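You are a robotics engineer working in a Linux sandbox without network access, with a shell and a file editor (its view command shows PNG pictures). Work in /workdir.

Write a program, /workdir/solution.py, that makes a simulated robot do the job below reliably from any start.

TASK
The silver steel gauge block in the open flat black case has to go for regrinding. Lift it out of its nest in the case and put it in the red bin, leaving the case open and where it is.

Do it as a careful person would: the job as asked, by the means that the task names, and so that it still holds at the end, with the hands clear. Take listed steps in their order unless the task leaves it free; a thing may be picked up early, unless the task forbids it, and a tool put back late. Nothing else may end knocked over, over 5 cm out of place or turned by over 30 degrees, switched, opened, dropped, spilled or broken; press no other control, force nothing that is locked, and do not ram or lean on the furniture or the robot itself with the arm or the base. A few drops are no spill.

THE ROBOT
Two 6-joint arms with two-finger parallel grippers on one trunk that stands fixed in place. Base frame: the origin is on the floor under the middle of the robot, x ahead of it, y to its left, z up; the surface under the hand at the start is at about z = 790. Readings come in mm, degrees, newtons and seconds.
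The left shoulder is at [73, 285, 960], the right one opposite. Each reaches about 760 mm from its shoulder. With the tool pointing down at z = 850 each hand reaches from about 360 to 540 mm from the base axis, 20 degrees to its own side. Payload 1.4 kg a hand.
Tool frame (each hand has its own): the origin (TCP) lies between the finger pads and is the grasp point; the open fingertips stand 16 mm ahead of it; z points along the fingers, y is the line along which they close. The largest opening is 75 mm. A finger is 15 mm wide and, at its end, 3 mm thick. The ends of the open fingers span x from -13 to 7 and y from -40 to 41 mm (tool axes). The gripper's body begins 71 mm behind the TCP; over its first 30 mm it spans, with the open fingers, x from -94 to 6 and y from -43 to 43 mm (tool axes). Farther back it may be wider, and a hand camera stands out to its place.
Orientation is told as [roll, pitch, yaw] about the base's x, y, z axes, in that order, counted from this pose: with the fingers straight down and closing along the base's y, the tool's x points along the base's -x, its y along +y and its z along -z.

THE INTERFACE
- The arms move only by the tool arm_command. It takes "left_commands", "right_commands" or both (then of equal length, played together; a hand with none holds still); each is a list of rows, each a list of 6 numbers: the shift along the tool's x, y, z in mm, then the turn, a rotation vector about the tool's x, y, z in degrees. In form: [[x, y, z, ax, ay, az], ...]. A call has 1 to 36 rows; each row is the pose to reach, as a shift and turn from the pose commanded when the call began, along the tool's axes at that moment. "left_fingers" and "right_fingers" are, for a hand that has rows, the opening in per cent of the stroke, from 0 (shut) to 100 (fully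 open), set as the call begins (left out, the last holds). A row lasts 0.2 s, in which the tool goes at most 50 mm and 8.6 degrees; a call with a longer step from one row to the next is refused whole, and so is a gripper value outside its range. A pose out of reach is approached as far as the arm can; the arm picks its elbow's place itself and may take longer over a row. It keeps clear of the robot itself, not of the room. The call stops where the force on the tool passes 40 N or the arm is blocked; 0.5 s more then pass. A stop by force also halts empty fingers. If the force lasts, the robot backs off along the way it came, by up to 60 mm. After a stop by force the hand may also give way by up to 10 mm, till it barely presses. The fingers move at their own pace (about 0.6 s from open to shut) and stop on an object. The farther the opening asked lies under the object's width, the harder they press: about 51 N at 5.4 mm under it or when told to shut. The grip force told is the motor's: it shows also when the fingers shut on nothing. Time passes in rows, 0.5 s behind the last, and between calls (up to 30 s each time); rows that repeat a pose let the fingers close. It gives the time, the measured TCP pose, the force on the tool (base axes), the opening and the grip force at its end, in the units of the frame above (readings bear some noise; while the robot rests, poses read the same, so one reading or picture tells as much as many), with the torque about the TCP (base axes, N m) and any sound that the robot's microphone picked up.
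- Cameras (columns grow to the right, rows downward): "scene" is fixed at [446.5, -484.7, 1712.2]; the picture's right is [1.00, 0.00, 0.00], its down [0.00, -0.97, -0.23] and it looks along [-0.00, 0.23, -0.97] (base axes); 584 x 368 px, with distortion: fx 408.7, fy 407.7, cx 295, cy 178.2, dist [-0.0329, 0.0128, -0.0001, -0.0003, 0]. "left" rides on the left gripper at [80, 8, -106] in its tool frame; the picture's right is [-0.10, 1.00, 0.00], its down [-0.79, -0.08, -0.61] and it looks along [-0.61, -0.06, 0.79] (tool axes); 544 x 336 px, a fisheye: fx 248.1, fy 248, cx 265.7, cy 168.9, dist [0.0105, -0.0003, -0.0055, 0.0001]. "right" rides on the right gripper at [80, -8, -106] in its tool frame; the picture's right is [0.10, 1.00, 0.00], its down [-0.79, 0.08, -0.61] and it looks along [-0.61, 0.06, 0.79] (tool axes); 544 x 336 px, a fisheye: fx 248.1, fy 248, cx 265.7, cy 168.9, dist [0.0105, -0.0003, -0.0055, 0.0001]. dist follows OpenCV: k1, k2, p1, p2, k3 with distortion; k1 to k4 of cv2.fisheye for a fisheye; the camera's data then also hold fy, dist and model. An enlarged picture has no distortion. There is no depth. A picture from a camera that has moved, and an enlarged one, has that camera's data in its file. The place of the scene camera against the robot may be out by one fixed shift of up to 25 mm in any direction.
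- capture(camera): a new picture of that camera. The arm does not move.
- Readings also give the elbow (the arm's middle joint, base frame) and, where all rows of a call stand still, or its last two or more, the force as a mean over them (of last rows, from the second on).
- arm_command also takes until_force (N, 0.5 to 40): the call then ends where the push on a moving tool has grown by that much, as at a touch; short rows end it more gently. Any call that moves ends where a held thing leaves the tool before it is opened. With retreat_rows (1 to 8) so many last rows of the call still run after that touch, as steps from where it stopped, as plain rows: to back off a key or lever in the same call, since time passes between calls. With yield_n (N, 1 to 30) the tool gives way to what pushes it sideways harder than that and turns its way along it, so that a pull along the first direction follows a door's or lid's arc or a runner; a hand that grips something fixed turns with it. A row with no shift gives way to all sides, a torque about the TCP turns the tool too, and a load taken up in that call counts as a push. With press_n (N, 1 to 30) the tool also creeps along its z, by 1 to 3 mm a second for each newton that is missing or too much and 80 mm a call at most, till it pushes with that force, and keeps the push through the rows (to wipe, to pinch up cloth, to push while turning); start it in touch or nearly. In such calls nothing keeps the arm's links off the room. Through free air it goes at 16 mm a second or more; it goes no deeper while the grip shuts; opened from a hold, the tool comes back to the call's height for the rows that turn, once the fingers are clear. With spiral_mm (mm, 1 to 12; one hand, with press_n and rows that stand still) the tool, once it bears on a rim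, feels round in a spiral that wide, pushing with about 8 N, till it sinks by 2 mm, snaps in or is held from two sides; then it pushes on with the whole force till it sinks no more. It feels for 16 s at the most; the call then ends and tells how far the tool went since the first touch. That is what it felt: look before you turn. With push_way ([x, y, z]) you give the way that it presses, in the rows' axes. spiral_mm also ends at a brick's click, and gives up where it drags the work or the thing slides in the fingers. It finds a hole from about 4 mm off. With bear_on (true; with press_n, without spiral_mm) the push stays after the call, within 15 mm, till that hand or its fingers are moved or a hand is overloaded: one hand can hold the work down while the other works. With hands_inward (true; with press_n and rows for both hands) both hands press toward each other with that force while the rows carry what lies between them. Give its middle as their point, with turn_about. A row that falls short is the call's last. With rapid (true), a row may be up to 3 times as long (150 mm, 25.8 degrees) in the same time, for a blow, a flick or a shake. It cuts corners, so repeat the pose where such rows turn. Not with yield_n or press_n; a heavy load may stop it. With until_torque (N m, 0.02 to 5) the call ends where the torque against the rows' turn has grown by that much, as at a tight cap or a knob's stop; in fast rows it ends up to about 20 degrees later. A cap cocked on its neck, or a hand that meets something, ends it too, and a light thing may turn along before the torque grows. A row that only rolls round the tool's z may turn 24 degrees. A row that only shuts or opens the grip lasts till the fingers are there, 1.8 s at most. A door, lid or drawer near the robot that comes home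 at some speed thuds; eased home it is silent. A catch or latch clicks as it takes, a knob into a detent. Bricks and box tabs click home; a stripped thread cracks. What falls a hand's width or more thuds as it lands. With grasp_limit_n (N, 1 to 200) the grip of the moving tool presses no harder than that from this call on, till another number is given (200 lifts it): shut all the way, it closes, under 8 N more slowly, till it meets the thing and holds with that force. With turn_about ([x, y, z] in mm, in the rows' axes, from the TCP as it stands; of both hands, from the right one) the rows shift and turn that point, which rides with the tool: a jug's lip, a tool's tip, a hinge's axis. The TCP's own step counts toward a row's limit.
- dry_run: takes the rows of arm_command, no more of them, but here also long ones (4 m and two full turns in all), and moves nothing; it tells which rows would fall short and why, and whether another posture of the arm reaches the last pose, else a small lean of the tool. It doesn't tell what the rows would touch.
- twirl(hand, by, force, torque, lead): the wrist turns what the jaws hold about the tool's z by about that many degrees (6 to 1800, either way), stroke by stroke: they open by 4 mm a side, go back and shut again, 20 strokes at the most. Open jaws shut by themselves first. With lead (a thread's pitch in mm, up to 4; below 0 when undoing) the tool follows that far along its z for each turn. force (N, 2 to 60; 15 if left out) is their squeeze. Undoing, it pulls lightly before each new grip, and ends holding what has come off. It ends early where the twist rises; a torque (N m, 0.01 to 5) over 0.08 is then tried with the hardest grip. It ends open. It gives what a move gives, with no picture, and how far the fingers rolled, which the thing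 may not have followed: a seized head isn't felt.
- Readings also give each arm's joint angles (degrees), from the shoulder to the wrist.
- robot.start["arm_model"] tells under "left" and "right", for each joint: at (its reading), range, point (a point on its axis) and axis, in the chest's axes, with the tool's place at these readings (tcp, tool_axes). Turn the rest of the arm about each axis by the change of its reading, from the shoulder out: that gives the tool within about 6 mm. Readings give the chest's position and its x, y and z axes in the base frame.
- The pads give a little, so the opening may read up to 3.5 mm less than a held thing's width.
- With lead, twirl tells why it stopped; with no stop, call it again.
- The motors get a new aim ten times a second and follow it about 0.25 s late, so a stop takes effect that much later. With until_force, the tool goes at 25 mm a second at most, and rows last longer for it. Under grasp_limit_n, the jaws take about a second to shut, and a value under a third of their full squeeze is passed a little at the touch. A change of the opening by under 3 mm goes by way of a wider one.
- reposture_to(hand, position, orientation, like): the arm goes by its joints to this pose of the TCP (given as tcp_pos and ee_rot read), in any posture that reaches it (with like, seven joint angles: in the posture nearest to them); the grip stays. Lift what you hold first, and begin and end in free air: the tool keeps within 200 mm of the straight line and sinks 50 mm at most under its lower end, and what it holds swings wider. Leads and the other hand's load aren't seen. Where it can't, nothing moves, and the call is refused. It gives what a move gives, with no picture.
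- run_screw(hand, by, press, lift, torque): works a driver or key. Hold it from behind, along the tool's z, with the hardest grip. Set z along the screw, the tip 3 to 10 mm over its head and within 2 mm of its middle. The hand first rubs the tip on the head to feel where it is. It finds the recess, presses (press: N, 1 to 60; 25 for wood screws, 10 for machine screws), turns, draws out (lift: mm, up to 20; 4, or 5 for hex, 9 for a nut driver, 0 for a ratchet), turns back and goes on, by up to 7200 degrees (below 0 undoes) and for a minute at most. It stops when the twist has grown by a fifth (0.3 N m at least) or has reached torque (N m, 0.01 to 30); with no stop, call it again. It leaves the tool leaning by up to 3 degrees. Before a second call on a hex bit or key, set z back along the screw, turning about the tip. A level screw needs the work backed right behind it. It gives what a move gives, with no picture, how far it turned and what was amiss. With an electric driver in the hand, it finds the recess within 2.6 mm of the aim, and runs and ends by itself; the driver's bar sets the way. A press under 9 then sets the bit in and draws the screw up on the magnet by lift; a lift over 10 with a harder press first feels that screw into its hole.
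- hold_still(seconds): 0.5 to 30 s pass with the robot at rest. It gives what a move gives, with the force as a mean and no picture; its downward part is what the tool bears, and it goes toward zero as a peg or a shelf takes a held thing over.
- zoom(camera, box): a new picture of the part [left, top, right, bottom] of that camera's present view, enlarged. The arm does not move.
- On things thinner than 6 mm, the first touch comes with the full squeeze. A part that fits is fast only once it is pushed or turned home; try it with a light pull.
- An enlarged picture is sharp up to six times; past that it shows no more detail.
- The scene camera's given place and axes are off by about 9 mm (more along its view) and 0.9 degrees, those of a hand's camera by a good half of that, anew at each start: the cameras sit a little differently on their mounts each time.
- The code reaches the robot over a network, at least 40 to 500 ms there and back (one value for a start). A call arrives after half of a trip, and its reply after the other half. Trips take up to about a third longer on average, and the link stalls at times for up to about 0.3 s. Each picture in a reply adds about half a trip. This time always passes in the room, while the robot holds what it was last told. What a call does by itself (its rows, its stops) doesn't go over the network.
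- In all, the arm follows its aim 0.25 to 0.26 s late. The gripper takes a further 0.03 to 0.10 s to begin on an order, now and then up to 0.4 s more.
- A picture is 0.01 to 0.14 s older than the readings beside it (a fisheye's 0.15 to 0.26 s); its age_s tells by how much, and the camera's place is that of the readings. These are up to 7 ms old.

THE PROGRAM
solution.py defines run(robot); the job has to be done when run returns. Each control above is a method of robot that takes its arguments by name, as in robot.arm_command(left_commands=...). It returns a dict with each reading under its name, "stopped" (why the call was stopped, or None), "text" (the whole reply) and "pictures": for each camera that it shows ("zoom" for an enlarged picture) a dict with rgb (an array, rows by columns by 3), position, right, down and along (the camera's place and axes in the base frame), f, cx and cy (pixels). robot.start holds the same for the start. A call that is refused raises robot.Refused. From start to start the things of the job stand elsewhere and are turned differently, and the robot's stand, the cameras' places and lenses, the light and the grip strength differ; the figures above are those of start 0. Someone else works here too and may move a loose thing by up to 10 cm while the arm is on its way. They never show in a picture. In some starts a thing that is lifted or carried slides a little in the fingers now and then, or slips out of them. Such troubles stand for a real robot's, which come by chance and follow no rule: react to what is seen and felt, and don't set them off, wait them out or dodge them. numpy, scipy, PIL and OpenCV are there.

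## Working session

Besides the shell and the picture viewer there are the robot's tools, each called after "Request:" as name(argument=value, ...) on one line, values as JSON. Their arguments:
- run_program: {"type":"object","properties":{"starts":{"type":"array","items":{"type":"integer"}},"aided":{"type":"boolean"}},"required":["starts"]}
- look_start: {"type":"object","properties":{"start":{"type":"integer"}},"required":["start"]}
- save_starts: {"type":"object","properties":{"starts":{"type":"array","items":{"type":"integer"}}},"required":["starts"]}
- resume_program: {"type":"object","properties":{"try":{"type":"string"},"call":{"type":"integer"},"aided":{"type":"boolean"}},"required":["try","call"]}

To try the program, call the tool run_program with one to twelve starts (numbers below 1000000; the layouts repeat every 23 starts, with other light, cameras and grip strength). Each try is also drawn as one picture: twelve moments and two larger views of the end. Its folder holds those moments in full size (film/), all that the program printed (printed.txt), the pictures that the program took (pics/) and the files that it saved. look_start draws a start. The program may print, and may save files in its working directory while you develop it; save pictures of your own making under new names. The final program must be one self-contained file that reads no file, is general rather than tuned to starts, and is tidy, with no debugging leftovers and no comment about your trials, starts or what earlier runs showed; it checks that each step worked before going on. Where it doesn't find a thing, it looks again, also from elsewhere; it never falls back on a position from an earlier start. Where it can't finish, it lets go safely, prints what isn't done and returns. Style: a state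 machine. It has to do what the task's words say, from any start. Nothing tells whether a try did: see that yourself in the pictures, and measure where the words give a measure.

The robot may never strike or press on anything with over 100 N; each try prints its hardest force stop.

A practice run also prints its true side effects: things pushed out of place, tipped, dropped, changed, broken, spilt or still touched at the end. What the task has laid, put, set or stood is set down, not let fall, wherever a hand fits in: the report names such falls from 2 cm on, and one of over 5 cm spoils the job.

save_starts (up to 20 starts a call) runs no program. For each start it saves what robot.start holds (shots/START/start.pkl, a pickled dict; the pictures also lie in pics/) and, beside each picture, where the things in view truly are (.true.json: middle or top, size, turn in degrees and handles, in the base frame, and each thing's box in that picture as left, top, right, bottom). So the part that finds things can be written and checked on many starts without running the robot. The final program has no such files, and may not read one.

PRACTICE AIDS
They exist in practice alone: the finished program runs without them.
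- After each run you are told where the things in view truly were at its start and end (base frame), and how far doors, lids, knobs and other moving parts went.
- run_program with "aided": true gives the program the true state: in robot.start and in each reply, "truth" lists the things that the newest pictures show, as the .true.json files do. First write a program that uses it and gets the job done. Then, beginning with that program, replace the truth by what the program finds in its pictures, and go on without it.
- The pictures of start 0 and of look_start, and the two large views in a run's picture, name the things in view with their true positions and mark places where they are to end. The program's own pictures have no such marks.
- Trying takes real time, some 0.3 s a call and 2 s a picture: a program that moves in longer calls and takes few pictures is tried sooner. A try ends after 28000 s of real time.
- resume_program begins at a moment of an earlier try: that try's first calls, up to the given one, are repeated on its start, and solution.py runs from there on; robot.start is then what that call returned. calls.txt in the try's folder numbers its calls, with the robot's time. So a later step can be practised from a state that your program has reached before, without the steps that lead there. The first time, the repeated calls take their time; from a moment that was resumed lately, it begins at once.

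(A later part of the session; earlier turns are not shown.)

Request:
run_program(starts=[24,25,26,27,28,29,30,31,32,33,34,35], aided=true)

```text
start 24: the program ran to its end; ended at 72 s after 58 calls; force stops 0; side effects: none; picture: runs/020_start24/film.png
truly, at the start (base frame, mm): gauge block middle [600.0, -118.0, 798.0], turned -90.0 degrees; rework bin top [634.0, -375.0, 794.0], turned -2.0 degrees; rework bin middle [634.0, -375.0, 852.0], turned -2.0 degrees; gauge case middle [600.0, -80.0, 796.0], turned -90.0 degrees; gauge case lid middle [662.0, -80.0, 846.0], turned to 110.0 degrees (shut 0.0, open 110.0); bit case middle [697.0, -79.0, 813.0], turned -86.0 degrees; bit case lid middle [701.0, -79.0, 805.0], turned to -0.0 degrees (shut 0.0, open 110.0)
truly, at the end (base frame, mm): gauge block middle [673.0, -382.0, 798.0], turned -7.0 degrees; rework bin top [634.0, -375.0, 794.0], turned -2.0 degrees; rework bin middle [634.0, -375.0, 852.0], turned -2.0 degrees
truly, parts that move: gauge case lid turns from 0 (shut) to 110 (open) degrees: 110 at the start, 110 to 110 on the way, 110 at the end; bit case lid turns from 0 (shut) to 110 (open) degrees: -0 at the start, -0 to -0 on the way, -0 at the end
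array([ 2.6, -1.9,  1.2]))
  10.2 s  view_block
      sight [603. -65. 790.] bin [ 637.  -360.7  784.7] case [603.8 -66.6 790.1]
      block (30.0, 20.0, 9.0) False (array([ 602.4, -104.7,  804.5]), 1.0, 82, array([-1.5,  0.3,  2.7,  0.1, -1. , -0.1]))
  12.0 s  plan
      grasp 11 6.9 34 [ 598. -105.  810.   31.   -8.   17.]
      release 11 18.8 [ 665. -381.  821.   24.   17.  -89.]
  12.0 s  approach
      scene bin [ 1.2 -1.1 -2.2  0.  -0.2  0. ]
      case [-0.5 -6.8  2.3  0.1  0.3  0.2]
      block (30.0, 20.0, 9.0) True (array([ 603.1, -111.4,  804.8]), 0.88, 72, array([ 0.9,  0. ,  0.7,  0. , -0. , -0.2]))
      scene bin [-0.3  0.3  0.5  0.   0.1  0. ]
      case [-0.8 -0.8 -0.8 -0.1 -0.1 -0. ]
      block (30.0, 20.0, 9.0) True (array([ 601.9, -112.4,  804.5]), 0.96, 79, array([-0.3, -0.2,  0.5,  0. , -0.1,  0.1]))
      case [-0.9 -0.8  0.  -0.1 -0.5 -0.2]
      block (30.0, 20.0, 9.0) True (array([ 600.4, -113.6,  804.8]), 1.0, 82, array([-0.3, -0.4,  0.2,  0. , -0.2,  0.3]))
  25.1 s  grip
      near [-6.8  2.3 -4.4]
      case [ 0.2 -0.8  1.1 -0.2 -0.1 -0.2]
      block (30.0, 20.0, 9.0) True (array([ 600.4, -114.3,  805.7]), 1.0, 82, array([-0.1,  0.1, -0.4,  0. , -0. ,  0.2]))
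      near [-5.1  0.2 -2.2]
      TRUTH gauge block ([601.0, -118.0, 798.0], -90.0, 0)
      TRUTH gauge case ([601.0, -80.0, 796.0], -90.0, 0)
      at [-0.7 -0.5 -2.1 -0.2 -0.   0. ] [4.3, 2.1, 1.3]
      TRUTH gauge block ([601.0, -117.0, 798.0], -90.0, 0)
      gap 18.9 20.0
  33.3 s  lift
      TRUTH gauge block ([601.0, -118.0, 818.0], -90.0, 0)
      risen [ 1.4  0.7 -1.2  0.   0.1 -0. ]
  37.2 s  enter_bin
      bin [ 2.5 -2.7  2.4 -0.8 -0.4  0.7] off [ 5.   0.8 13.4 -0.2 -1.3 -0.5]
      bin [-2.1  0.3 -1.4  0.1  0.3 -0. ] off [-0.6  2.1  3.1  0.1 -0.  -0.3]
      bin [-0.1  1.  -0.6  0.3  0.   0.1] off [-1.1  1.6  1.1 -0.1  0.2 -0.2]
  47.0 s  set_down
      TRUTH gauge block ([669.0, -380.0, 805.0], -9.0, 26)
      TRUTH gauge block ([670.0, -380.0, 805.0], -9.0, 26)
      at [-3.   0.7 -2.3  0.2  0.7 -0.2] [4.5, -2.3, 0.7]
      TRUTH gauge block ([673.0, -382.0, 798.0], -7.0, 0)
  56.1 s  verify
      sight [ 672. -381.  795.] bin [ 645.9 -378.3  794.9] case None
      block (30.0, 20.0, 9.0) False (array([ 684. , -382.1,  806.2]), 1.0, 82, array([ 0.3,  0.2, -3.4,  0.4,  0.9,  1.3]))
  60.2 s  check_case
      case [-3.5 19.3 -1.   2.5  1.5  0.5]
  67.9 s  rest
  71.5 s  report
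done: the gauge block lies in the red bin, and the case is open in its place

start 25: the program ran to its end; ended at 248 s after 128 calls; force stops 0; side effects: none; picture: runs/020_start25/film.png
truly, at the start (base frame, mm): gauge block middle [600.0, -168.0, 798.0], turned -90.0 degrees; rework bin top [516.0, -450.0, 794.0], turned -159.0 degrees; rework bin middle [516.0, -450.0, 852.0], turned -159.0 degrees; gauge case middle [600.0, -130.0, 796.0], turned -90.0 degrees; gauge case lid middle [662.0, -130.0, 846.0], turned to 110.0 degrees (shut 0.0, open 110.0)
truly, at the end (base frame, mm): gauge block middle [600.0, -168.0, 798.0], turned -90.0 degrees; rework bin top [516.0, -450.0, 794.0], turned -159.0 degrees; rework bin middle [516.0, -450.0, 852.0], turned -159.0 degrees; gauge case middle [600.0, -130.0, 796.0], turned -90.0 degrees; gauge case lid middle [662.0, -130.0, 846.0], turned to 110.0 degrees (shut 0.0, open 110.0)
truly, parts that move: gauge case lid turns from 0 (shut) to 110 (open) degrees: 110 at the start, 110 to 110 on the way, 110 at the end; bit case lid turns from 0 (shut) to 110 (open) degrees: -0 at the start, -0 to -0 on the way, -0 at the end
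  773. ]
      block (30.0, 20.0, 9.0) False (array([ 585.9, -177.2,  791.9]), 1.0, 82, array([-2.4,  0. ,  4.5,  0.1, -1.1, -0.2]))
 135.1 s  plan
      grasp 11 6.7 33 [ 582. -177.  796.   24.   -7.   10.]
      release 5 23.6 [ 491. -438.  805.    5.  -15.   48.]
 135.1 s  approach
      scene bin [  4.6 -14.8 -17.9  -0.1   0.4   0. ]
 149.0 s  view_bin
      bin [ 491.  -444.1  778.7] [ -10.9    1.9 -157.6] True
 153.7 s  view_block
      sight [ 584. -178.  775.] bin [ 504.4 -461.9  801.7] case [ 586.6 -139.5  773.4]
      block (30.0, 20.0, 9.0) False (array([ 586.1, -176.9,  792. ]), 1.0, 82, array([-2.4, -0.6,  4.2,  0.1, -1.1, -0.1]))
 158.8 s  plan
      grasp 12 6.6 33 [ 583. -177.  797.   24.   -7.   10.]
      release 5 23.1 [ 492. -434.  804.    5.  -14.   48.]
 158.8 s  approach
      scene bin [-5.2 16.1 19.5  0.1 -0.3  0.1]
 173.3 s  view_bin
      bin [ 490.9 -446.4  777.4] [  -9.9    2.1 -157.2] True
 178.1 s  view_block
      sight [ 585. -178.  775.] bin [ 504.7 -461.2  802.5] case [ 587.1 -139.5  773.7]
      block (30.0, 20.0, 9.0) False (array([ 586.6, -176.9,  792.6]), 1.0, 82, array([-2.2,  0.1,  4.4,  0.4, -1.1,  0.1]))
 182.9 s  plan
      grasp 12 6.6 33 [ 583. -177.  797.   24.   -7.   10.]
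      release 5 23.1 [ 492. -437.  803.    5.  -14.   48.]
 182.9 s  approach
      scene bin [  8.3 -23.7 -28.9  -0.1   0.2  -0.1]
 196.8 s  view_bin
      bin [ 491.4 -443.3  778.1] [ -10.6    2.6 -157.3] True
 201.7 s  view_block
      sight [ 585. -178.  776.] bin [ 504.7 -462.7  800.8] case [ 586.2 -140.1  772.7]
      block (30.0, 20.0, 9.0) False (array([ 585.7, -177.5,  791.4]), 1.0, 82, array([-2.3, -0.4,  4.3,  0.2, -0.9, -0.1]))
 206.8 s  plan
      grasp 12 6.6 33 [ 582. -177.  796.   24.   -7.   10.]
      release 5 23.2 [ 493. -435.  804.    4.  -14.   48.]
 206.8 s  approach
      scene bin [-7.6 22.  26.8  0.1 -0.3  0.1]
 220.6 s  view_bin
      bin [ 490.4 -446.8  776.7] [ -10.     2.4 -157.1] True
 225.1 s  view_block
      sight [ 584. -178.  774.] bin [ 506.2 -462.4  801.1] case [ 586.9 -139.1  773.2]
      block (30.0, 20.0, 9.0) False (array([ 586. , -176.6,  792.5]), 1.0, 82, array([-2.3, -0.1,  4.7,  0.5, -0.5,  0.2]))
 229.9 s  plan
      grasp 12 6.5 33 [ 583. -177.  797.   24.   -7.   10.]
      release 5 23.3 [ 492. -438.  802.    6.  -13.   48.]
 229.9 s  approach
      scene bin [  6.2 -18.8 -22.8  -0.1   0.4  -0.1]
 243.6 s  put_back
 243.6 s  rest
 247.6 s  report
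not done: no progress at the step 'view_bin'

start 26: the program ran to its end; ended at 91 s after 60 calls; force stops 0; side effects: none; picture: runs/020_start26/film.png
truly, at the start (base frame, mm): gauge block middle [600.0, -118.0, 798.0], turned -90.0 degrees; rework bin top [560.0, -332.0, 794.0], turned 27.0 degrees; rework bin middle [560.0, -332.0, 852.0], turned 27.0 degrees; gauge case middle [600.0, -80.0, 796.0], turned -90.0 degrees; gauge case lid middle [662.0, -80.0, 846.0], turned to 110.0 degrees (shut 0.0, open 110.0)
truly, at the end (base frame, mm): gauge block middle [593.0, -388.0, 798.0], turned -152.0 degrees; rework bin top [560.0, -332.0, 794.0], turned 27.0 degrees; rework bin middle [560.0, -332.0, 852.0], turned 27.0 degrees
truly, parts that move: gauge case lid turns from 0 (shut) to 110 (open) degrees: 110 at the start, 110 to 110 on the way, 110 at the end; bit case lid turns from 0 (shut) to 110 (open) degrees: -0 at the start, -0 to -0 on the way, -0 at the end
0) True (array([ 600.5, -120.5,  797.6]), 0.96, 79, array([ 0.5, -0.1,  0.5, -0. , -0. , -0.2]))
      scene bin [ 0.1  0.1 -0.2  0.  -0.  -0. ]
      case [ 0.1  0.7  0.7 -0.  -0.3 -0.1]
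      block (30.0, 20.0, 9.0) True (array([ 600.1, -119.8,  799. ]), 1.0, 82, array([-0.3, -0. ,  0.7,  0. , -0.2,  0.3]))
      case [ 0.7  0.9  0.6 -0.3 -0.3 -0.3]
      block (30.0, 20.0, 9.0) True (array([ 600.1, -119.1,  799.6]), 1.0, 82, array([-0.4, -0.4, -0.2,  0. , -0. ,  0.3]))
  36.0 s  grip
      near [-5.6  0.7 -7.1]
      at [-0.6  0.  -1.3  0.  -0.1  0.1] [-2.6, -0.6, 0.3]
      TRUTH gauge block ([600.0, -118.0, 799.0], -90.0, 0)
      gap 18.8 20.0
  42.9 s  lift
      TRUTH gauge block ([602.0, -118.0, 820.0], -90.0, 0)
      risen [ 2.   0.6 -0.4  0.  -0.1 -0. ]
  47.4 s  enter_bin
      bin [ 3.9  1.6  0.3  0.6 -1.6 -0.5] off [ 5.3  0.9 16.6 -0.1 -1.6  0.4]
      bin [ 0.8  1.9  0.4  0.   0.1 -0. ] off [-0.4  1.4 -0.3  0.3  0.3  0.6]
      bin [ 1.   4.3  0.1  0.1  0.1 -0.3] off [-1.2 -1.1  5.5  0.4 -0.3  0.3]
  55.9 s  set_down
      TRUTH gauge block ([593.0, -388.0, 799.0], -152.0, 2)
      TRUTH rework bin ([560.0, -332.0, 852.0], 28.0, 0)
      at [-2.8  2.  -2.5  0.7  0.5  0.3] [1.2, 0.4, -0.7]
      TRUTH gauge block ([593.0, -388.0, 798.0], -152.0, 0)
      TRUTH rework bin ([560.0, -332.0, 852.0], 27.0, 0)
  67.4 s  verify
      CALL 47 None ["right hand out of reach, approached as far as the arm can: row 14 (row 14: the arm can't take that pose from this posture; short by 6.0 mm and 7.0 degrees)"] [632.6, -373.4, 979.4] 75.0
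      sight [ 593. -387.  785.] bin [ 558.1 -333.1  784.6] case None
      block (30.0, 9.0, 20.0) False (array([ 738.3, -438.5,  805.9]), 0.39, 25, array([ 0.5,  1.2,  0. ,  0. , -0. , 11.6]))
      block (30.0, 20.0, 9.0) False (array([ 734.5, -442.9,  794.2]), 0.32, 26, array([-2.7,  0.5, -0.7, -0.2, -0.2, -0.4]))
      block (20.0, 9.0, 30.0) False (array([ 698.2, -425.2,  816. ]), 0.39, 18, array([-1.4,  2.6, -0.6,  0.3,  0.9, -0.6]))
      block (20.0, 9.0, 30.0) False (array([ 742.4, -440.2,  815.8]), 0.35, 16, array([ 0.3,  0.7,  0. ,  0. , -0. , 11.6]))
      sight [ 536. -283.  786.] bin [ 553.9 -335.1  789.4] case None
      block (30.0, 20.0, 9.0) False (array([ 590.8, -390.9,  798.5]), 1.0, 82, array([ 1.5, -0.3, -3.4, -1.3,  0.6,  5.8]))
  79.2 s  check_case
      case [-3.5 -1.1 -5.5 -0.1 -0.1  0.7]
  85.9 s  rest
  90.3 s  report
done: the gauge block lies in the red bin, and the case is open in its place

start 27: the program ran to its end; ended at 75 s after 54 calls; force stops 0; side effects: none; picture: runs/020_start27/film.png
truly, at the start (base frame, mm): gauge block middle [550.0, -118.0, 798.0], turned -90.0 degrees; rework bin top [442.0, -361.0, 794.0], turned 92.0 degrees; rework bin middle [442.0, -361.0, 852.0], turned 92.0 degrees; gauge case middle [550.0, -80.0, 796.0], turned -90.0 degrees; gauge case lid middle [612.0, -80.0, 846.0], turned to 110.0 degrees (shut 0.0, open 110.0); bit case middle [647.0, -79.0, 813.0], turned -86.0 degrees
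truly, at the end (base frame, mm): gauge block middle [422.0, -363.0, 798.0], turned -87.0 degrees; rework bin top [442.0, -361.0, 794.0], turned 92.0 degrees; rework bin middle [442.0, -361.0, 852.0], turned 92.0 degrees; gauge case middle [550.0, -80.0, 796.0], turned -90.0 degrees; gauge case lid middle [612.0, -80.0, 846.0], turned to 110.0 degrees (shut 0.0, open 110.0)
truly, parts that move: gauge case lid turns from 0 (shut) to 110 (open) degrees: 110 at the start, 110 to 110 on the way, 110 at the end; bit case lid turns from 0 (shut) to 110 (open) degrees: -0 at the start, -0 to -0 on the way, -0 at the end
m
   2.6 s  survey
      survey [ 419. -399.  790.] [array([ 590., -120.,  790.])]
   2.6 s  calibrate
      fingers (0.99, 113, array([ 1.1, -1.2, -1.9,  0. , -0.1, -0.1]))
   7.7 s  view_bin
      bin [ 439.1 -372.4  787. ] [-0.7  3.4 93.3] True
  10.4 s  view_case
      case (array([554.7, -81.1, 787.1]), array([-1.3, -2.8,  2.3]))
  14.2 s  view_block
      sight [555. -81. 787.] bin None case [555.6 -82.2 787. ]
      block (30.0, 20.0, 9.0) False (array([ 554.2, -119.1,  804.2]), 1.0, 82, array([-2.5,  0.5,  2.9,  0.1, -0.2, -0.3]))
  16.4 s  plan
      grasp 10 7.0 34 [ 550. -119.  809.   30.  -11.   15.]
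      release 8 22.9 [ 424. -372.  817.  -11.   -5.  -14.]
  16.4 s  approach
      scene bin [ 5.1 -3.1 -9.7  0.  -0.4  0.4]
      case [ 0.6 -0.4 -0.2  0.1  0.5 -0.4]
      block (30.0, 20.0, 9.0) True (array([ 555.4, -119.5,  801.8]), 0.9, 74, array([ 0.6,  0.2,  0.9,  0. , -0. , -0.1]))
      scene bin [ 0.6 -1.1 -1.2 -0.3 -0.3  0.1]
      case [-0.9  0.6 -0.1 -0.4  0.1 -0.7]
      block (30.0, 20.0, 9.0) True (array([ 553.8, -119.3,  802.6]), 1.0, 82, array([-0.3, -0.5,  0.7,  0. , -0.2,  0.5]))
      case [-0.7  2.1  0.2  0.1 -0.2 -0.1]
      block (30.0, 20.0, 9.0) True (array([ 552.2, -117.2,  802.9]), 1.0, 82, array([-0.7,  0.1,  0.2, -0. , -0.2,  0.1]))
  32.9 s  grip
      near [-6.3  0.4 -5.2]
      at [-0.7 -0.6 -1.8  0.  -0.1 -0.2] [-1.9, -0.8, -0.7]
      TRUTH gauge block ([550.0, -119.0, 799.0], -90.0, 0)
      gap 18.8 20.0
  38.9 s  lift
      TRUTH gauge block ([552.0, -119.0, 823.0], -90.0, 1)
      risen [ 2.5  1.   3.2  0.2 -0.6  0.2]
  43.0 s  enter_bin
      bin [ 5.2  3.3  1.4  0.5 -1.5  0.8] off [ 6.9 -0.4 15.7 -0.7 -2.1 -0. ]
      bin [-2.7  3.  -0.5  0.5  0.1  0.2] off [-0.2 -0.   4.3 -0.3 -0.7 -0.1]
      bin [-0.   2.1  0.2  0.3 -0.   0.4] off [ 0.2 -0.9  4.8 -0.4 -0.7 -0.2]
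  51.2 s  set_down
      TRUTH gauge block ([420.0, -363.0, 807.0], -88.0, 40)
      TRUTH gauge block ([420.0, -363.0, 807.0], -89.0, 41)
      at [ 0.8 -1.1 -2.1 -0.1 -0.4  0. ] [2.2, -0.2, 1.4]
      TRUTH gauge block ([422.0, -363.0, 798.0], -87.0, 0)
  61.5 s  verify
      sight [ 423. -364.  788.] bin [ 438.4 -369.9  787.7] case [538.9 -84.7 776. ]
      block (30.0, 20.0, 9.0) False (array([ 421.1, -371.8,  799.2]), 1.0, 82, array([-1. , -1.3, -1.5, -0.6, -0.7, -4.6]))
  65.3 s  check_case
      case [18.5  4.1 12.6  1.6 -2.3  0.6]
  70.7 s  rest
  74.6 s  report
done: the gauge block lies in the red bin, and the case is open in its place

start 28: the program ran to its end; ended at 84 s after 69 calls; force stops 0; side effects: none; picture: runs/020_start28/film.png
truly, at the start (base frame, mm): gauge block middle [600.0, -118.0, 798.0], turned -90.0 degrees; rework bin top [666.0, -315.0, 794.0], turned 15.0 degrees; rework bin middle [666.0, -315.0, 852.0], turned 15.0 degrees; gauge case middle [600.0, -80.0, 796.0], turned -90.0 degrees; gauge case lid middle [662.0, -80.0, 846.0], turned to 110.0 degrees (shut 0.0, open 110.0)
truly, at the end (base frame, mm): gauge block middle [724.0, -363.0, 798.0], turned -148.0 degrees; rework bin top [666.0, -315.0, 794.0], turned 15.0 degrees; rework bin middle [666.0, -315.0, 852.0], turned 15.0 degrees
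truly, parts that move: gauge case lid turns from 0 (shut) to 110 (open) degrees: 110 at the start, 110 to 110 on the way, 110 at the end; bit case lid turns from 0 (shut) to 110 (open) degrees: -0 at the start, -0 to -0 on the way, -0 at the end
0, -119.0, 821.0], -90.0, 0)
      risen [ 1.5  0.7  1.8  0.1 -0.1 -0.1]
  38.0 s  enter_bin
      bin [ 2.2 -7.6 -0.7 -0.3 -0.8  1. ] off [ 3.1  4.  14.7 -0.4 -1.   0.9]
      bin [-1.2  1.7 -0.1  0.3  0.4 -0.4] off [-0.7  2.7  6.8 -0.1 -0.4 -0.2]
      bin None off [-2.2  2.2  1.5 -0.1  0.3  0. ]
  45.6 s  set_down
      TRUTH gauge block ([718.0, -365.0, 805.0], -147.0, 22)
      TRUTH gauge block ([720.0, -365.0, 805.0], -147.0, 22)
      TRUTH gauge block ([720.0, -365.0, 805.0], -147.0, 23)
      at [-7.2  1.3 -8.7  0.2  1.7  0.1] [0.0, -0.5, 1.3]
      TRUTH gauge block ([724.0, -363.0, 798.0], -148.0, 0)
  55.4 s  verify
      CALL 50 None ['right hand out of reach, approached as far as the arm can: row 13 (row 13: the arm is stretched; short by 3.0 mm and 3.0 degrees)'] [710.8, -363.9, 986.5] 74.8
      sight [ 719. -369.  788.] bin [ 668.9 -315.9  788. ] case None
      block (30.0, 20.0, 9.0) False (array([ 836. , -456.4,  802.4]), 0.21, 17, array([-0.1,  2.9, -0.2, -1.4,  0.2, -4.5]))
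      block (20.0, 9.0, 30.0) False (array([ 844. , -454.5,  823.8]), 0.35, 16, array([ 0.3,  0.5,  0. , -0. , -0. ,  6.3]))
      block (30.0, 9.0, 20.0) False (array([ 837.8, -456.7,  813.6]), 0.08, 5, array([ 0.3,  1.1, -0.1, -0.5, -0.6,  0.9]))
      block (20.0, 9.0, 30.0) False (array([ 803.6, -440.6,  823. ]), 0.37, 17, array([-1.3, -1.4, -0.2, -0.1,  0.2,  0.9]))
      CALL 56 None ['right hand out of reach, approached as far as the arm can: row 9 (row 9: the arm is stretched; short by 5.0 mm and 3.0 degrees)'] [704.1, -318.3, 989.1] 74.8
      sight [ 654. -269.  789.] bin [ 669.1 -315.1  788.4] case None
      block (20.0, 9.0, 30.0) False (array([ 684.3, -222.1,  823.6]), 0.72, 33, array([ 0.7, -1.6,  0.3, -0.2,  0.2, 17. ]))
      block (30.0, 9.0, 20.0) False (array([ 691.2, -219.7,  813.4]), 0.52, 33, array([ 1.2, -3. ,  0.1, -1.2, -1.7,  8.5]))
      block (20.0, 9.0, 30.0) False (array([ 697.2, -265.3,  822.8]), 0.28, 13, array([-1.3,  4.1, -0.2, -1.6,  0.8, -5.4]))
      block (30.0, 9.0, 20.0) False (array([ 706.8, -268.4,  813.2]), 0.41, 26, array([ 0.3, -0.3,  0.1,  0.6,  0. , -4.9]))
      sight [ 681. -366.  788.] bin [ 672.3 -314.7  790.6] case None
      block (30.0, 20.0, 9.0) False (array([ 730.2, -361.6,  799.8]), 1.0, 82, array([ 1.3, -0.3, -4.1, -0.9,  2.2, 11.7]))
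  72.0 s  check_case
      case [-4.8 10.2 -7.4  0.9  1.8  0.5]
  79.6 s  rest
  83.5 s  report
done: the gauge block lies in the red bin, and the case is open in its place

start 29: the program ran to its end; ended at 84 s after 57 calls; force stops 0; side effects: none; picture: runs/020_start29/film.png
truly, at the start (base frame, mm): gauge block middle [600.0, -118.0, 798.0], turned -90.0 degrees; rework bin top [629.0, -398.0, 794.0], turned 176.0 degrees; rework bin middle [629.0, -398.0, 852.0], turned 176.0 degrees; gauge case middle [600.0, -80.0, 796.0], turned -90.0 degrees; gauge case lid middle [662.0, -80.0, 846.0], turned to 110.0 degrees (shut 0.0, open 110.0)
truly, at the end (base frame, mm): gauge block middle [666.0, -378.0, 798.0], turned -172.0 degrees; rework bin top [629.0, -398.0, 794.0], turned 176.0 degrees; rework bin middle [629.0, -398.0, 852.0], turned 176.0 degrees; gauge case middle [600.0, -80.0, 796.0], turned -90.0 degrees
truly, parts that move: gauge case lid turns from 0 (shut) to 110 (open) degrees: 110 at the start, 110 to 110 on the way, 110 at the end; bit case lid turns from 0 (shut) to 110 (open) degrees: -0 at the start, -0 to -0 on the way, -0 at the end
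.3,  0.4, -0.1]))
  14.4 s  plan
      grasp 11 6.9 34 [ 602. -109.  814.   32.  -10.   17.]
      release 11 18.8 [ 662. -390.  822.   25.  -12.   82.]
  14.4 s  approach
      scene bin [  -2.2    0.8   12.8   -0.3   -0.3 -178.8]
      case [-2.3 -1.6  1.1  0.5  1.5  0.1]
      block (30.0, 20.0, 9.0) True (array([ 605.1, -110.9,  806.9]), 0.93, 76, array([ 0.5,  0.1,  0.7, -0. , -0. , -0.1]))
      scene bin [ 1.5 -0.2 -9.1 -0.   0.1 -1. ]
      case [-0.6 -1.8 -0.8 -0.   0.1 -0.2]
      block (30.0, 20.0, 9.0) True (array([ 604. , -112.7,  806.5]), 1.0, 82, array([-0.4, -0.1,  0.4, -0. , -0.1,  0.1]))
      case [-0.9 -0.7  0.5 -0.3 -0.6 -0.4]
      block (30.0, 20.0, 9.0) True (array([ 602.3, -113.6,  807.2]), 1.0, 82, array([-0.5, -0.3, -0.1,  0. , -0.1,  0.4]))
  31.9 s  grip
      near [-6.1  3.2 -5.5]
      case [ 0.1 -0.1 -0.1  0.3  0.1  0.2]
      block (30.0, 20.0, 9.0) True (array([ 602.7, -113.7,  807. ]), 1.0, 82, array([ 0.1,  0.1,  0.1, -0. , -0.2, -0.2]))
      near [-4.9 -0.3 -3.9]
      at [-1.8 -1.3 -2.1 -0.1  0.3 -0.1] [3.9, 1.4, 1.4]
      TRUTH gauge block ([600.0, -117.0, 798.0], -90.0, 0)
      gap 18.8 20.0
  41.8 s  lift
      TRUTH gauge block ([597.0, -118.0, 823.0], -90.0, 0)
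      risen [ 0.8  0.2  2.9  0.1 -0.2  0.1]
  46.2 s  enter_bin
      bin [ 1.6  7.9  2.1  1.1 -1.4  0.3] off [ 2.4  1.2 17.1 -0.6 -1.5  0.6]
      bin [-2.5  1.  -0.1  0.2  0.3  0.1] off [-2.8 -0.1 -5.6 -0.4  0.8  0.2]
      bin [ 0.2 -3.1 -0.7 -0.8 -0.   0.4] off [-1.9 -1.4  2.8 -0.2  0.2  0.2]
  55.8 s  set_down
      TRUTH gauge block ([666.0, -379.0, 806.0], -180.0, 28)
      TRUTH gauge block ([667.0, -379.0, 806.0], -180.0, 28)
      TRUTH gauge block ([665.0, -379.0, 807.0], -180.0, 27)
      at [-1.1  0.3 -0.4  0.1  0.3  0.3] [-7.4, 1.1, 0.0]
      TRUTH gauge block ([665.0, -378.0, 798.0], -172.0, 0)
      TRUTH gauge block ([666.0, -378.0, 798.0], -172.0, 0)
  66.7 s  verify
      CALL 50 None ["right hand out of reach, approached as far as the arm can: row 11 (row 11: the arm can't take that pose from this posture; short by 4.0 mm and 3.0 degrees)"] [661.1, -376.5, 978.9] 75.0
      sight [ 666. -386.  796.] bin [ 641.5 -396.4  801.6] case None
      block (30.0, 20.0, 9.0) False (array([ 681.4, -378.7,  813.6]), 1.0, 82, array([ 2.4, -0.3, -2.8, -1.4,  0.8,  5.5]))
  71.8 s  check_case
      case [ -0.6   6.8 -13.2   0.1   0.7   0.4]
  79.1 s  rest
  83.3 s  report
done: the gauge block lies in the red bin, and the case is open in its place

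start 30: the program ran to its end; ended at 87 s after 62 calls; force stops 0; side effects: none; picture: runs/020_start30/film.png
truly, at the start (base frame, mm): gauge block middle [600.0, -168.0, 798.0], turned -90.0 degrees; rework bin top [511.0, -457.0, 794.0], turned -22.0 degrees; rework bin middle [511.0, -457.0, 852.0], turned -22.0 degrees; gauge case middle [600.0, -130.0, 796.0], turned -90.0 degrees; gauge case lid middle [662.0, -130.0, 846.0], turned to 110.0 degrees (shut 0.0, open 110.0)
truly, at the end (base frame, mm): gauge block middle [515.0, -468.0, 798.0], turned -23.0 degrees; rework bin top [511.0, -457.0, 794.0], turned -22.0 degrees; rework bin middle [511.0, -457.0, 852.0], turned -22.0 degrees; gauge case middle [600.0, -130.0, 796.0], turned -90.0 degrees; gauge case lid middle [662.0, -130.0, 846.0], turned to 110.0 degrees (shut 0.0, open 110.0)
truly, parts that move: gauge case lid turns from 0 (shut) to 110 (open) degrees: 110 at the start, 110 to 110 on the way, 110 at the end; bit case lid turns from 0 (shut) to 110 (open) degrees: -0 at the start, -0 to -0 on the way, -0 at the end
([-2.6,  4.3, -2. ,  0.1, -0.1, -0.1]))
  14.6 s  view_bin
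      bin [ 523.4 -473.9  796.1] [ -1.5  -2.5 -22.4] True
  16.8 s  view_case
      case (array([ 616.5, -115.2,  800.4]), array([ 0.8, -4.1, -1.3]))
  21.2 s  view_block
      sight [ 617. -115.  800.] bin None case [ 621.5 -120.   800.1]
      block (30.0, 20.0, 9.0) False (array([ 617.8, -157.4,  813.9]), 1.0, 82, array([-0.8,  1.2,  1.9,  0.3,  0.2,  0.1]))
  23.4 s  plan
      grasp 10 7.0 34 [ 613. -157.  820.   35.   -8.   14.]
      release 6 23.4 [ 523. -476.  822.    4.   16.  -88.]
  23.4 s  approach
      scene bin [ 0.1 -0.  -0.3 -0.1 -0.  -0. ]
      case [-7.3 -2.4 -0.3  0.7  1.   0.6]
      block (30.0, 20.0, 9.0) True (array([ 611.6, -160. ,  812.2]), 0.98, 80, array([ 0.4, -0.1,  1. , -0. , -0.1, -0.5]))
      scene bin [ 0.   0.   0.1  0.  -0.   0. ]
      case [-3.1 -0.8 -0.6 -0.1 -0.1 -0.3]
      block (30.0, 20.0, 9.0) True (array([ 607.7, -161.1,  812.2]), 1.0, 82, array([-0.5, -0.3,  0.5, -0. , -0.2,  0.3]))
      case [-3.3 -0.6 -0.7 -0.3 -0.1 -0.3]
      block (30.0, 20.0, 9.0) True (array([ 603.9, -161.6,  811.5]), 1.0, 82, array([-0.3,  0. , -0.2,  0. , -0.1,  0.5]))
  37.8 s  grip
      near [-10.7   1.9  -4.7]
      case [-0.1 -0.   0.6  0.1  0.1  0.2]
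      block (30.0, 20.0, 9.0) True (array([ 603.8, -161.8,  812.1]), 1.0, 82, array([-0. , -0.2, -0. , -0. , -0.1, -0.2]))
      near [-8.7  0.3 -3. ]
      at [-1.4 -0.1 -2.6 -0.1  0.3  0.1] [1.1, -0.4, -0.5]
      TRUTH gauge block ([600.0, -168.0, 799.0], -90.0, 0)
      gap 18.9 20.0
  45.8 s  lift
      TRUTH gauge block ([598.0, -168.0, 820.0], -90.0, 0)
      risen [ 1.3  0.8  1.1 -0.  -0.2 -0.1]
  49.6 s  enter_bin
      bin [-1.4 -2.9  0.2 -0.2 -0.3 -0.5] off [ 5.4  0.1 17.2 -0.9 -1.9 -0.1]
      bin [-5.8  2.6 -1.6  0.4  0.9 -0.2] off [-1.5  0.9 -6.2  0.   1.   0.1]
      bin [-1.4  1.1 -1.9  0.2  0.2  0.1] off [-0.2  0.7  8.2 -0.3 -0.5  0.1]
  60.1 s  set_down
      TRUTH gauge block ([514.0, -469.0, 802.0], -23.0, 15)
      at [-1.7 -0.6 -0.8  0.1  0.1 -0.1] [-1.9, 0.9, 0.2]
      TRUTH gauge block ([515.0, -468.0, 798.0], -23.0, 0)
  69.8 s  verify
      sight [ 517. -474.  793.] bin [ 528.4 -473.   791.5] case None
      block (30.0, 20.0, 9.0) False (array([ 533.4, -482.5,  807.5]), 1.0, 82, array([-1.3, -0.6,  2.2, -0.3, -1.9, -7.1]))
  77.0 s  check_case
      case [10.3 22.8 15.3  2.8 -1.3 -0.1]
  83.5 s  rest
  87.3 s  report
done: the gauge block lies in the red bin, and the case is open in its place

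start 31: the program ran to its end; ended at 72 s after 57 calls; force stops 0; side effects: none; picture: runs/020_start31/film.png
truly, at the start (base frame, mm): gauge block middle [550.0, -118.0, 798.0], turned -90.0 degrees; rework bin top [490.0, -344.0, 794.0], turned -50.0 degrees; rework bin middle [490.0, -344.0, 852.0], turned -50.0 degrees; gauge case middle [550.0, -80.0, 796.0], turned -90.0 degrees; gauge case lid middle [612.0, -80.0, 846.0], turned to 110.0 degrees (shut 0.0, open 110.0); bit case middle [647.0, -79.0, 813.0], turned -86.0 degrees
truly, at the end (base frame, mm): gauge block middle [486.0, -348.0, 798.0], turned -51.0 degrees; rework bin top [490.0, -344.0, 794.0], turned -50.0 degrees; rework bin middle [490.0, -344.0, 852.0], turned -50.0 degrees; gauge case middle [550.0, -80.0, 796.0], turned -90.0 degrees; gauge case lid middle [612.0, -80.0, 846.0], turned to 110.0 degrees (shut 0.0, open 110.0)
truly, parts that move: gauge case lid turns from 0 (shut) to 110 (open) degrees: 110 at the start, 110 to 110 on the way, 110 at the end; bit case lid turns from 0 (shut) to 110 (open) degrees: -0 at the start, -0 to -0 on the way, -0 at the end
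   6.7 s  view_bin
      bin [ 488.  -344.3  790.5] [  0.9   0.8 -50.7] True
  10.1 s  view_case
      case (array([549.6, -76.5, 787.6]), array([ 0.3, -0.8, -0.8]))
  14.9 s  view_block
      sight [550. -76. 788.] bin [ 492.8 -345.5  781.4] case [553.6 -77.9 788.2]
      block (30.0, 20.0, 9.0) False (array([ 550. , -115.9,  800.8]), 1.0, 82, array([ 0.1,  0.8,  0.2, -0.1,  0.1, -0.1]))
  16.8 s  plan
      grasp 11 6.7 33 [ 546. -116.  809.   29.  -10.   19.]
      release 4 23.3 [ 486. -347.  816.   12.   13.  -44.]
  16.8 s  approach
      scene bin [-4.1  4.9  6.9  0.2 -0.3 -1. ]
      scene bin [ 0.1 -0.1 -0.2 -0.   0.1 -0.2]
      case [-1.1 -0.7  0.6  0.4  1.1  0.4]
      block (30.0, 20.0, 9.0) True (array([ 550.8, -116.3,  801.6]), 1.0, 82, array([ 1.5,  0.3,  0.6, -0. , -0.1, -0.1]))
      case [-0.4 -0.5  0.4 -0.2 -0.5 -0.3]
      block (30.0, 20.0, 9.0) True (array([ 550.3, -116.9,  802.2]), 1.0, 82, array([ 0.2, -0.1,  0.1, -0. , -0.2,  0.4]))
  30.7 s  grip
      near [-7.2  2.9 -5.8]
      case [ 0.3 -0.2  0.4 -0.1  0.1 -0.1]
      block (30.0, 20.0, 9.0) True (array([ 550.5, -117.2,  802.5]), 1.0, 82, array([-0.1, -0.1, -0.1,  0. , -0.1,  0.2]))
      near [-4.7  0.7 -4.1]
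      at [-1.8  1.1 -1.4 -0.2 -0.1  0.2] [-3.1, -0.9, -0.3]
      TRUTH gauge block ([550.0, -119.0, 799.0], -90.0, 0)
      gap 18.9 20.0
  37.0 s  lift
      TRUTH gauge block ([548.0, -120.0, 822.0], -90.0, 0)
      risen [ 0.7 -0.5  1.9  0.2 -0.  -0.1]
  40.9 s  enter_bin
      bin [ 0.2  0.1 -1.3  0.4 -0.2 -0.4] off [ 7.5  0.2  9.7 -0.7 -1.1 -0.3]
      bin [-0.7 -0.9 -0.2 -0.2  0.2 -0. ] off [ 0.3  0.2 -2.4 -0.4  0.6  0.2]
      bin [-0.1 -0.8 -0.9 -0.2  0.1  0. ] off [ 2.5 -0.2  7.9 -0.3 -0.8  0.2]
  49.3 s  set_down
      TRUTH gauge block ([485.0, -349.0, 802.0], -51.0, 14)
      TRUTH gauge block ([485.0, -349.0, 802.0], -51.0, 13)
      at [-0.6 -0.4 -1.7 -0.1  0.2  0.2] [1.8, -0.7, 0.7]
      TRUTH gauge block ([486.0, -348.0, 798.0], -51.0, 0)
  58.6 s  verify
      sight [ 488. -347.  788.] bin [ 487.9 -341.3  790.3] case [554.9 -77.7 788.9]
      block (20.0, 9.0, 30.0) False (array([ 481.2, -342.8,  825.1]), 0.39, 18, array([-2.6, -1.2,  0.8, -0.1, -0. , -6.8]))
      block (30.0, 20.0, 9.0) False (array([ 486.9, -346.2,  799.9]), 1.0, 82, array([-1.1,  0.5, -3.4,  0.2, -0.2,  5.2]))
  64.1 s  check_case
      case [-5.4  1.5 -2.4  1.3 -0.1  0.3]
  68.7 s  rest
  72.2 s  report
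done: the gauge block lies in the red bin, and the case is open in its place

start 32: the program ran to its end; ended at 118 s after 81 calls; force stops 0; side effects: none; picture: runs/020_start32/film.png
truly, at the start (base frame, mm): gauge block middle [600.0, -118.0, 798.0], turned -90.0 degrees; rework bin top [558.0, -457.0, 794.0], turned 171.0 degrees; rework bin middle [558.0, -457.0, 852.0], turned 171.0 degrees; gauge case middle [600.0, -80.0, 796.0], turned -90.0 degrees; gauge case lid middle [662.0, -80.0, 846.0], turned to 110.0 degrees (shut 0.0, open 110.0)
truly, at the end (base frame, mm): gauge block middle [567.0, -447.0, 798.0], turned 172.0 degrees; rework bin top [558.0, -457.0, 794.0], turned 171.0 degrees; rework bin middle [558.0, -457.0, 852.0], turned 171.0 degrees; gauge case middle [600.0, -80.0, 796.0], turned -90.0 degrees
truly, parts that move: gauge case lid turns from 0 (shut) to 110 (open) degrees: 110 at the start, 110 to 110 on the way, 110 at the end; bit case lid turns from 0 (shut) to 110 (open) degrees: -0 at the start, -0 to -0 on the way, -0 at the end
 799.0], -92.0, 0)
      gap 18.7 20.0
  66.5 s  lift
      TRUTH gauge block ([589.0, -59.0, 817.0], -92.0, 0)
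      risen [ 1.9  0.1 -2.7  0.1 -0.2  0. ]
  71.0 s  enter_bin
      bin [-1.3  0.   3.  -0.3 -0.4 -1.1] off [ 4.4 -0.3 16.6 -0.7 -1.5  0.5]
      bin [-0.3  4.  -0.3 -0.1  0.1 -0.1] off [ 0.1  1.5  5.  -0.2 -0.   0.7]
      bin [ 0.5  1.1 -0.3  0.3 -0.1  0.6] off [-0.7  1.   4.9 -0.  -0.3  0.3]
  81.0 s  set_down
      TRUTH gauge block ([567.0, -445.0, 802.0], 171.0, 14)
      TRUTH gauge block ([567.0, -445.0, 802.0], 171.0, 13)
      TRUTH gauge block ([567.0, -446.0, 802.0], 171.0, 13)
      at [-1.9 -0.3 -0.4  0.3  0.2  0.3] [4.8, -0.3, 1.3]
      TRUTH gauge block ([567.0, -447.0, 798.0], 172.0, 0)
  92.1 s  verify
      CALL 66 None ["right hand out of reach, approached as far as the arm can: row 11 (row 11: the arm can't take that pose from this posture; short by 3.0 mm and 3.0 degrees)"] [589.2, -442.9, 981.1] 74.9
      sight [ 564. -453.  790.] bin [ 558.3 -466.1  793.1] case None
      block (30.0, 20.0, 9.0) False (array([ 435.3, -516.1,  809.9]), 0.22, 18, array([  0.9,   1.7,  -0.6,   0.1,   0.2, -11.9]))
      block (30.0, 20.0, 9.0) False (array([ 432.4, -538.7,  811.6]), 0.2, 16, array([  0.8,  -0.1,  -0. ,  -0.5,  -0. , -12. ]))
      block (30.0, 9.0, 20.0) False (array([ 497.9, -550.4,  820.9]), 0.78, 50, array([ 0.3,  0.5, -1.6, -0.5, -0.8,  0.5]))
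      block (20.0, 9.0, 30.0) False (array([ 508.7, -541.4,  833. ]), 0.54, 25, array([-0.1,  1.4,  1.1, -2.1, -1.7,  3.5]))
      CALL 72 None ["right hand out of reach, approached as far as the arm can: row 5 (row 5: the arm can't take that pose from this posture; short by 5.0 mm and 3.0 degrees)"] [590.1, -444.5, 979.5] 74.9
      sight [ 549. -512.  793.] bin [ 558.6 -466.7  793.6] case None
      block (30.0, 20.0, 9.0) False None
      block (30.0, 9.0, 20.0) False None
      block (20.0, 9.0, 30.0) False None
      block (30.0, 9.0, 20.0) False (array([ 498.1, -549.5,  823.1]), 0.72, 46, array([-0.6,  2.4,  0.1, -2.2,  0.5, -0.2]))
      CALL 76 None ["right hand out of reach, approached as far as the arm can: row 5 (row 5: the arm can't take that pose from this posture; short by 4.0 mm and 4.0 degrees)"] [592.2, -441.1, 980.3] 74.9
      sight [ 562. -413.  788.] bin [ 559.2 -466.9  794. ] case None
 106.9 s  check_case
      case [15.9 10.4 20.   1.8 -3.1  0.6]
 112.9 s  rest
 117.5 s  report
not done: the block was let go on the floor of the bin, but is not seen there

start 33: the program ran to its end; ended at 113 s after 76 calls; force stops 0; side effects: none; picture: runs/020_start33/film.png
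truly, at the start (base frame, mm): gauge block middle [550.0, -118.0, 798.0], turned -90.0 degrees; rework bin top [456.0, -418.0, 794.0], turned 146.0 degrees; rework bin middle [456.0, -418.0, 852.0], turned 146.0 degrees; gauge case middle [550.0, -80.0, 796.0], turned -90.0 degrees; gauge case lid middle [612.0, -80.0, 846.0], turned to 110.0 degrees (shut 0.0, open 110.0); bit case middle [647.0, -79.0, 813.0], turned -86.0 degrees; bit case lid middle [651.0, -79.0, 805.0], turned to -0.0 degrees (shut 0.0, open 110.0)
truly, at the end (base frame, mm): gauge block middle [459.0, -410.0, 798.0], turned 146.0 degrees; rework bin top [456.0, -418.0, 794.0], turned 146.0 degrees; rework bin middle [456.0, -418.0, 852.0], turned 146.0 degrees; gauge case middle [550.0, -80.0, 796.0], turned -90.0 degrees; gauge case lid middle [612.0, -80.0, 846.0], turned to 110.0 degrees (shut 0.0, open 110.0)
truly, parts that move: gauge case lid turns from 0 (shut) to 110 (open) degrees: 110 at the start, 110 to 110 on the way, 110 at the end; bit case lid turns from 0 (shut) to 110 (open) degrees: -0 at the start, -0 to -0 on the way, -0 at the end
0.2, -0.2,  0.6,  0. , -0.2,  0.3]))
      TRUTH gauge block ([560.0, -43.0, 798.0], -87.0, 0)
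      TRUTH gauge block ([561.0, -36.0, 798.0], -87.0, 0)
      case [ 1.1  2.2  0.7 -0.2 -0.7 -0.3]
      block (30.0, 20.0, 9.0) True (array([ 559. , -119.9,  798. ]), 0.2, 16, array([ 9. ,  0.2,  0.1, -0. , -0. ,  0.1]))
  39.1 s  view_block
      sight [ 549. -123.  784.] bin None case [545.7 -85.  782.1]
      block (30.0, 20.0, 9.0) False (array([555.1, -40.6, 797.3]), 1.0, 82, array([ -2.1,  -2.2,   3.2,   0.7,   0.6, -20.7]))
  41.5 s  plan
      grasp 18 3.8 28 [550. -41. 802.  33. -15.  20.]
      release 8 23.5 [ 453. -400.  815.   -6.   -7.  110.]
  41.5 s  approach
      scene bin [-0.2 -0.3 -0.7 -0.1  0.2 -0. ]
      scene bin [-0.  -0.1 -0.6 -0.1  0.1 -0. ]
      case [6.9 0.9 1.3 0.2 0.6 0.2]
      block (30.0, 20.0, 9.0) True (array([562. , -39.1, 796.3]), 1.0, 82, array([ 0. ,  0.7,  0.7,  0. , -0.2, -0. ]))
      case [ 1.6 -1.4  1.   0.6 -0.4  0.5]
      block (30.0, 20.0, 9.0) True (array([562.9, -40.4, 797.8]), 1.0, 82, array([-0.2,  0.1, -0.1, -0.1,  0.1, -0.5]))
  58.7 s  grip
      near [-6.3  4.3 -7.1]
      case [ 0.3 -0.2 -0.1 -0.2  0.  -0.2]
      block (30.0, 20.0, 9.0) True (array([563.5, -40.7, 797.5]), 1.0, 82, array([ 0.1, -0.1,  0. , -0. , -0.1,  0.2]))
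      near [-3.5  0.7 -5.5]
      at [-0.1 -0.8 -1.8 -0.3 -0.  -0.2] [-2.6, -0.9, -0.1]
      TRUTH gauge block ([561.0, -37.0, 799.0], -86.0, 0)
      gap 18.7 20.0
  68.4 s  lift
      TRUTH gauge block ([562.0, -36.0, 820.0], -86.0, 0)
      risen [ 0.6  1.2  0.4  0.3 -0.1  0.3]
  72.8 s  enter_bin
      bin [ 1.6 -5.8  1.6 -1.7  0.7 -0.2] off [ 5.9 -0.5 14.5 -0.7 -1.9  0.7]
      bin [ 1.8  0.5 -0.7  0.3 -0.4  0.5] off [ 0.9 -0.9  4.8  0.4 -0.5 -0. ]
      bin [ 2.2  0.6 -0.3  0.3 -0.5  0.2] off [ 0.6  0.2  4.8  0.1 -0.7 -0.2]
  83.9 s  set_down
      TRUTH gauge block ([460.0, -407.0, 805.0], 146.0, 30)
      TRUTH gauge block ([461.0, -407.0, 805.0], 146.0, 30)
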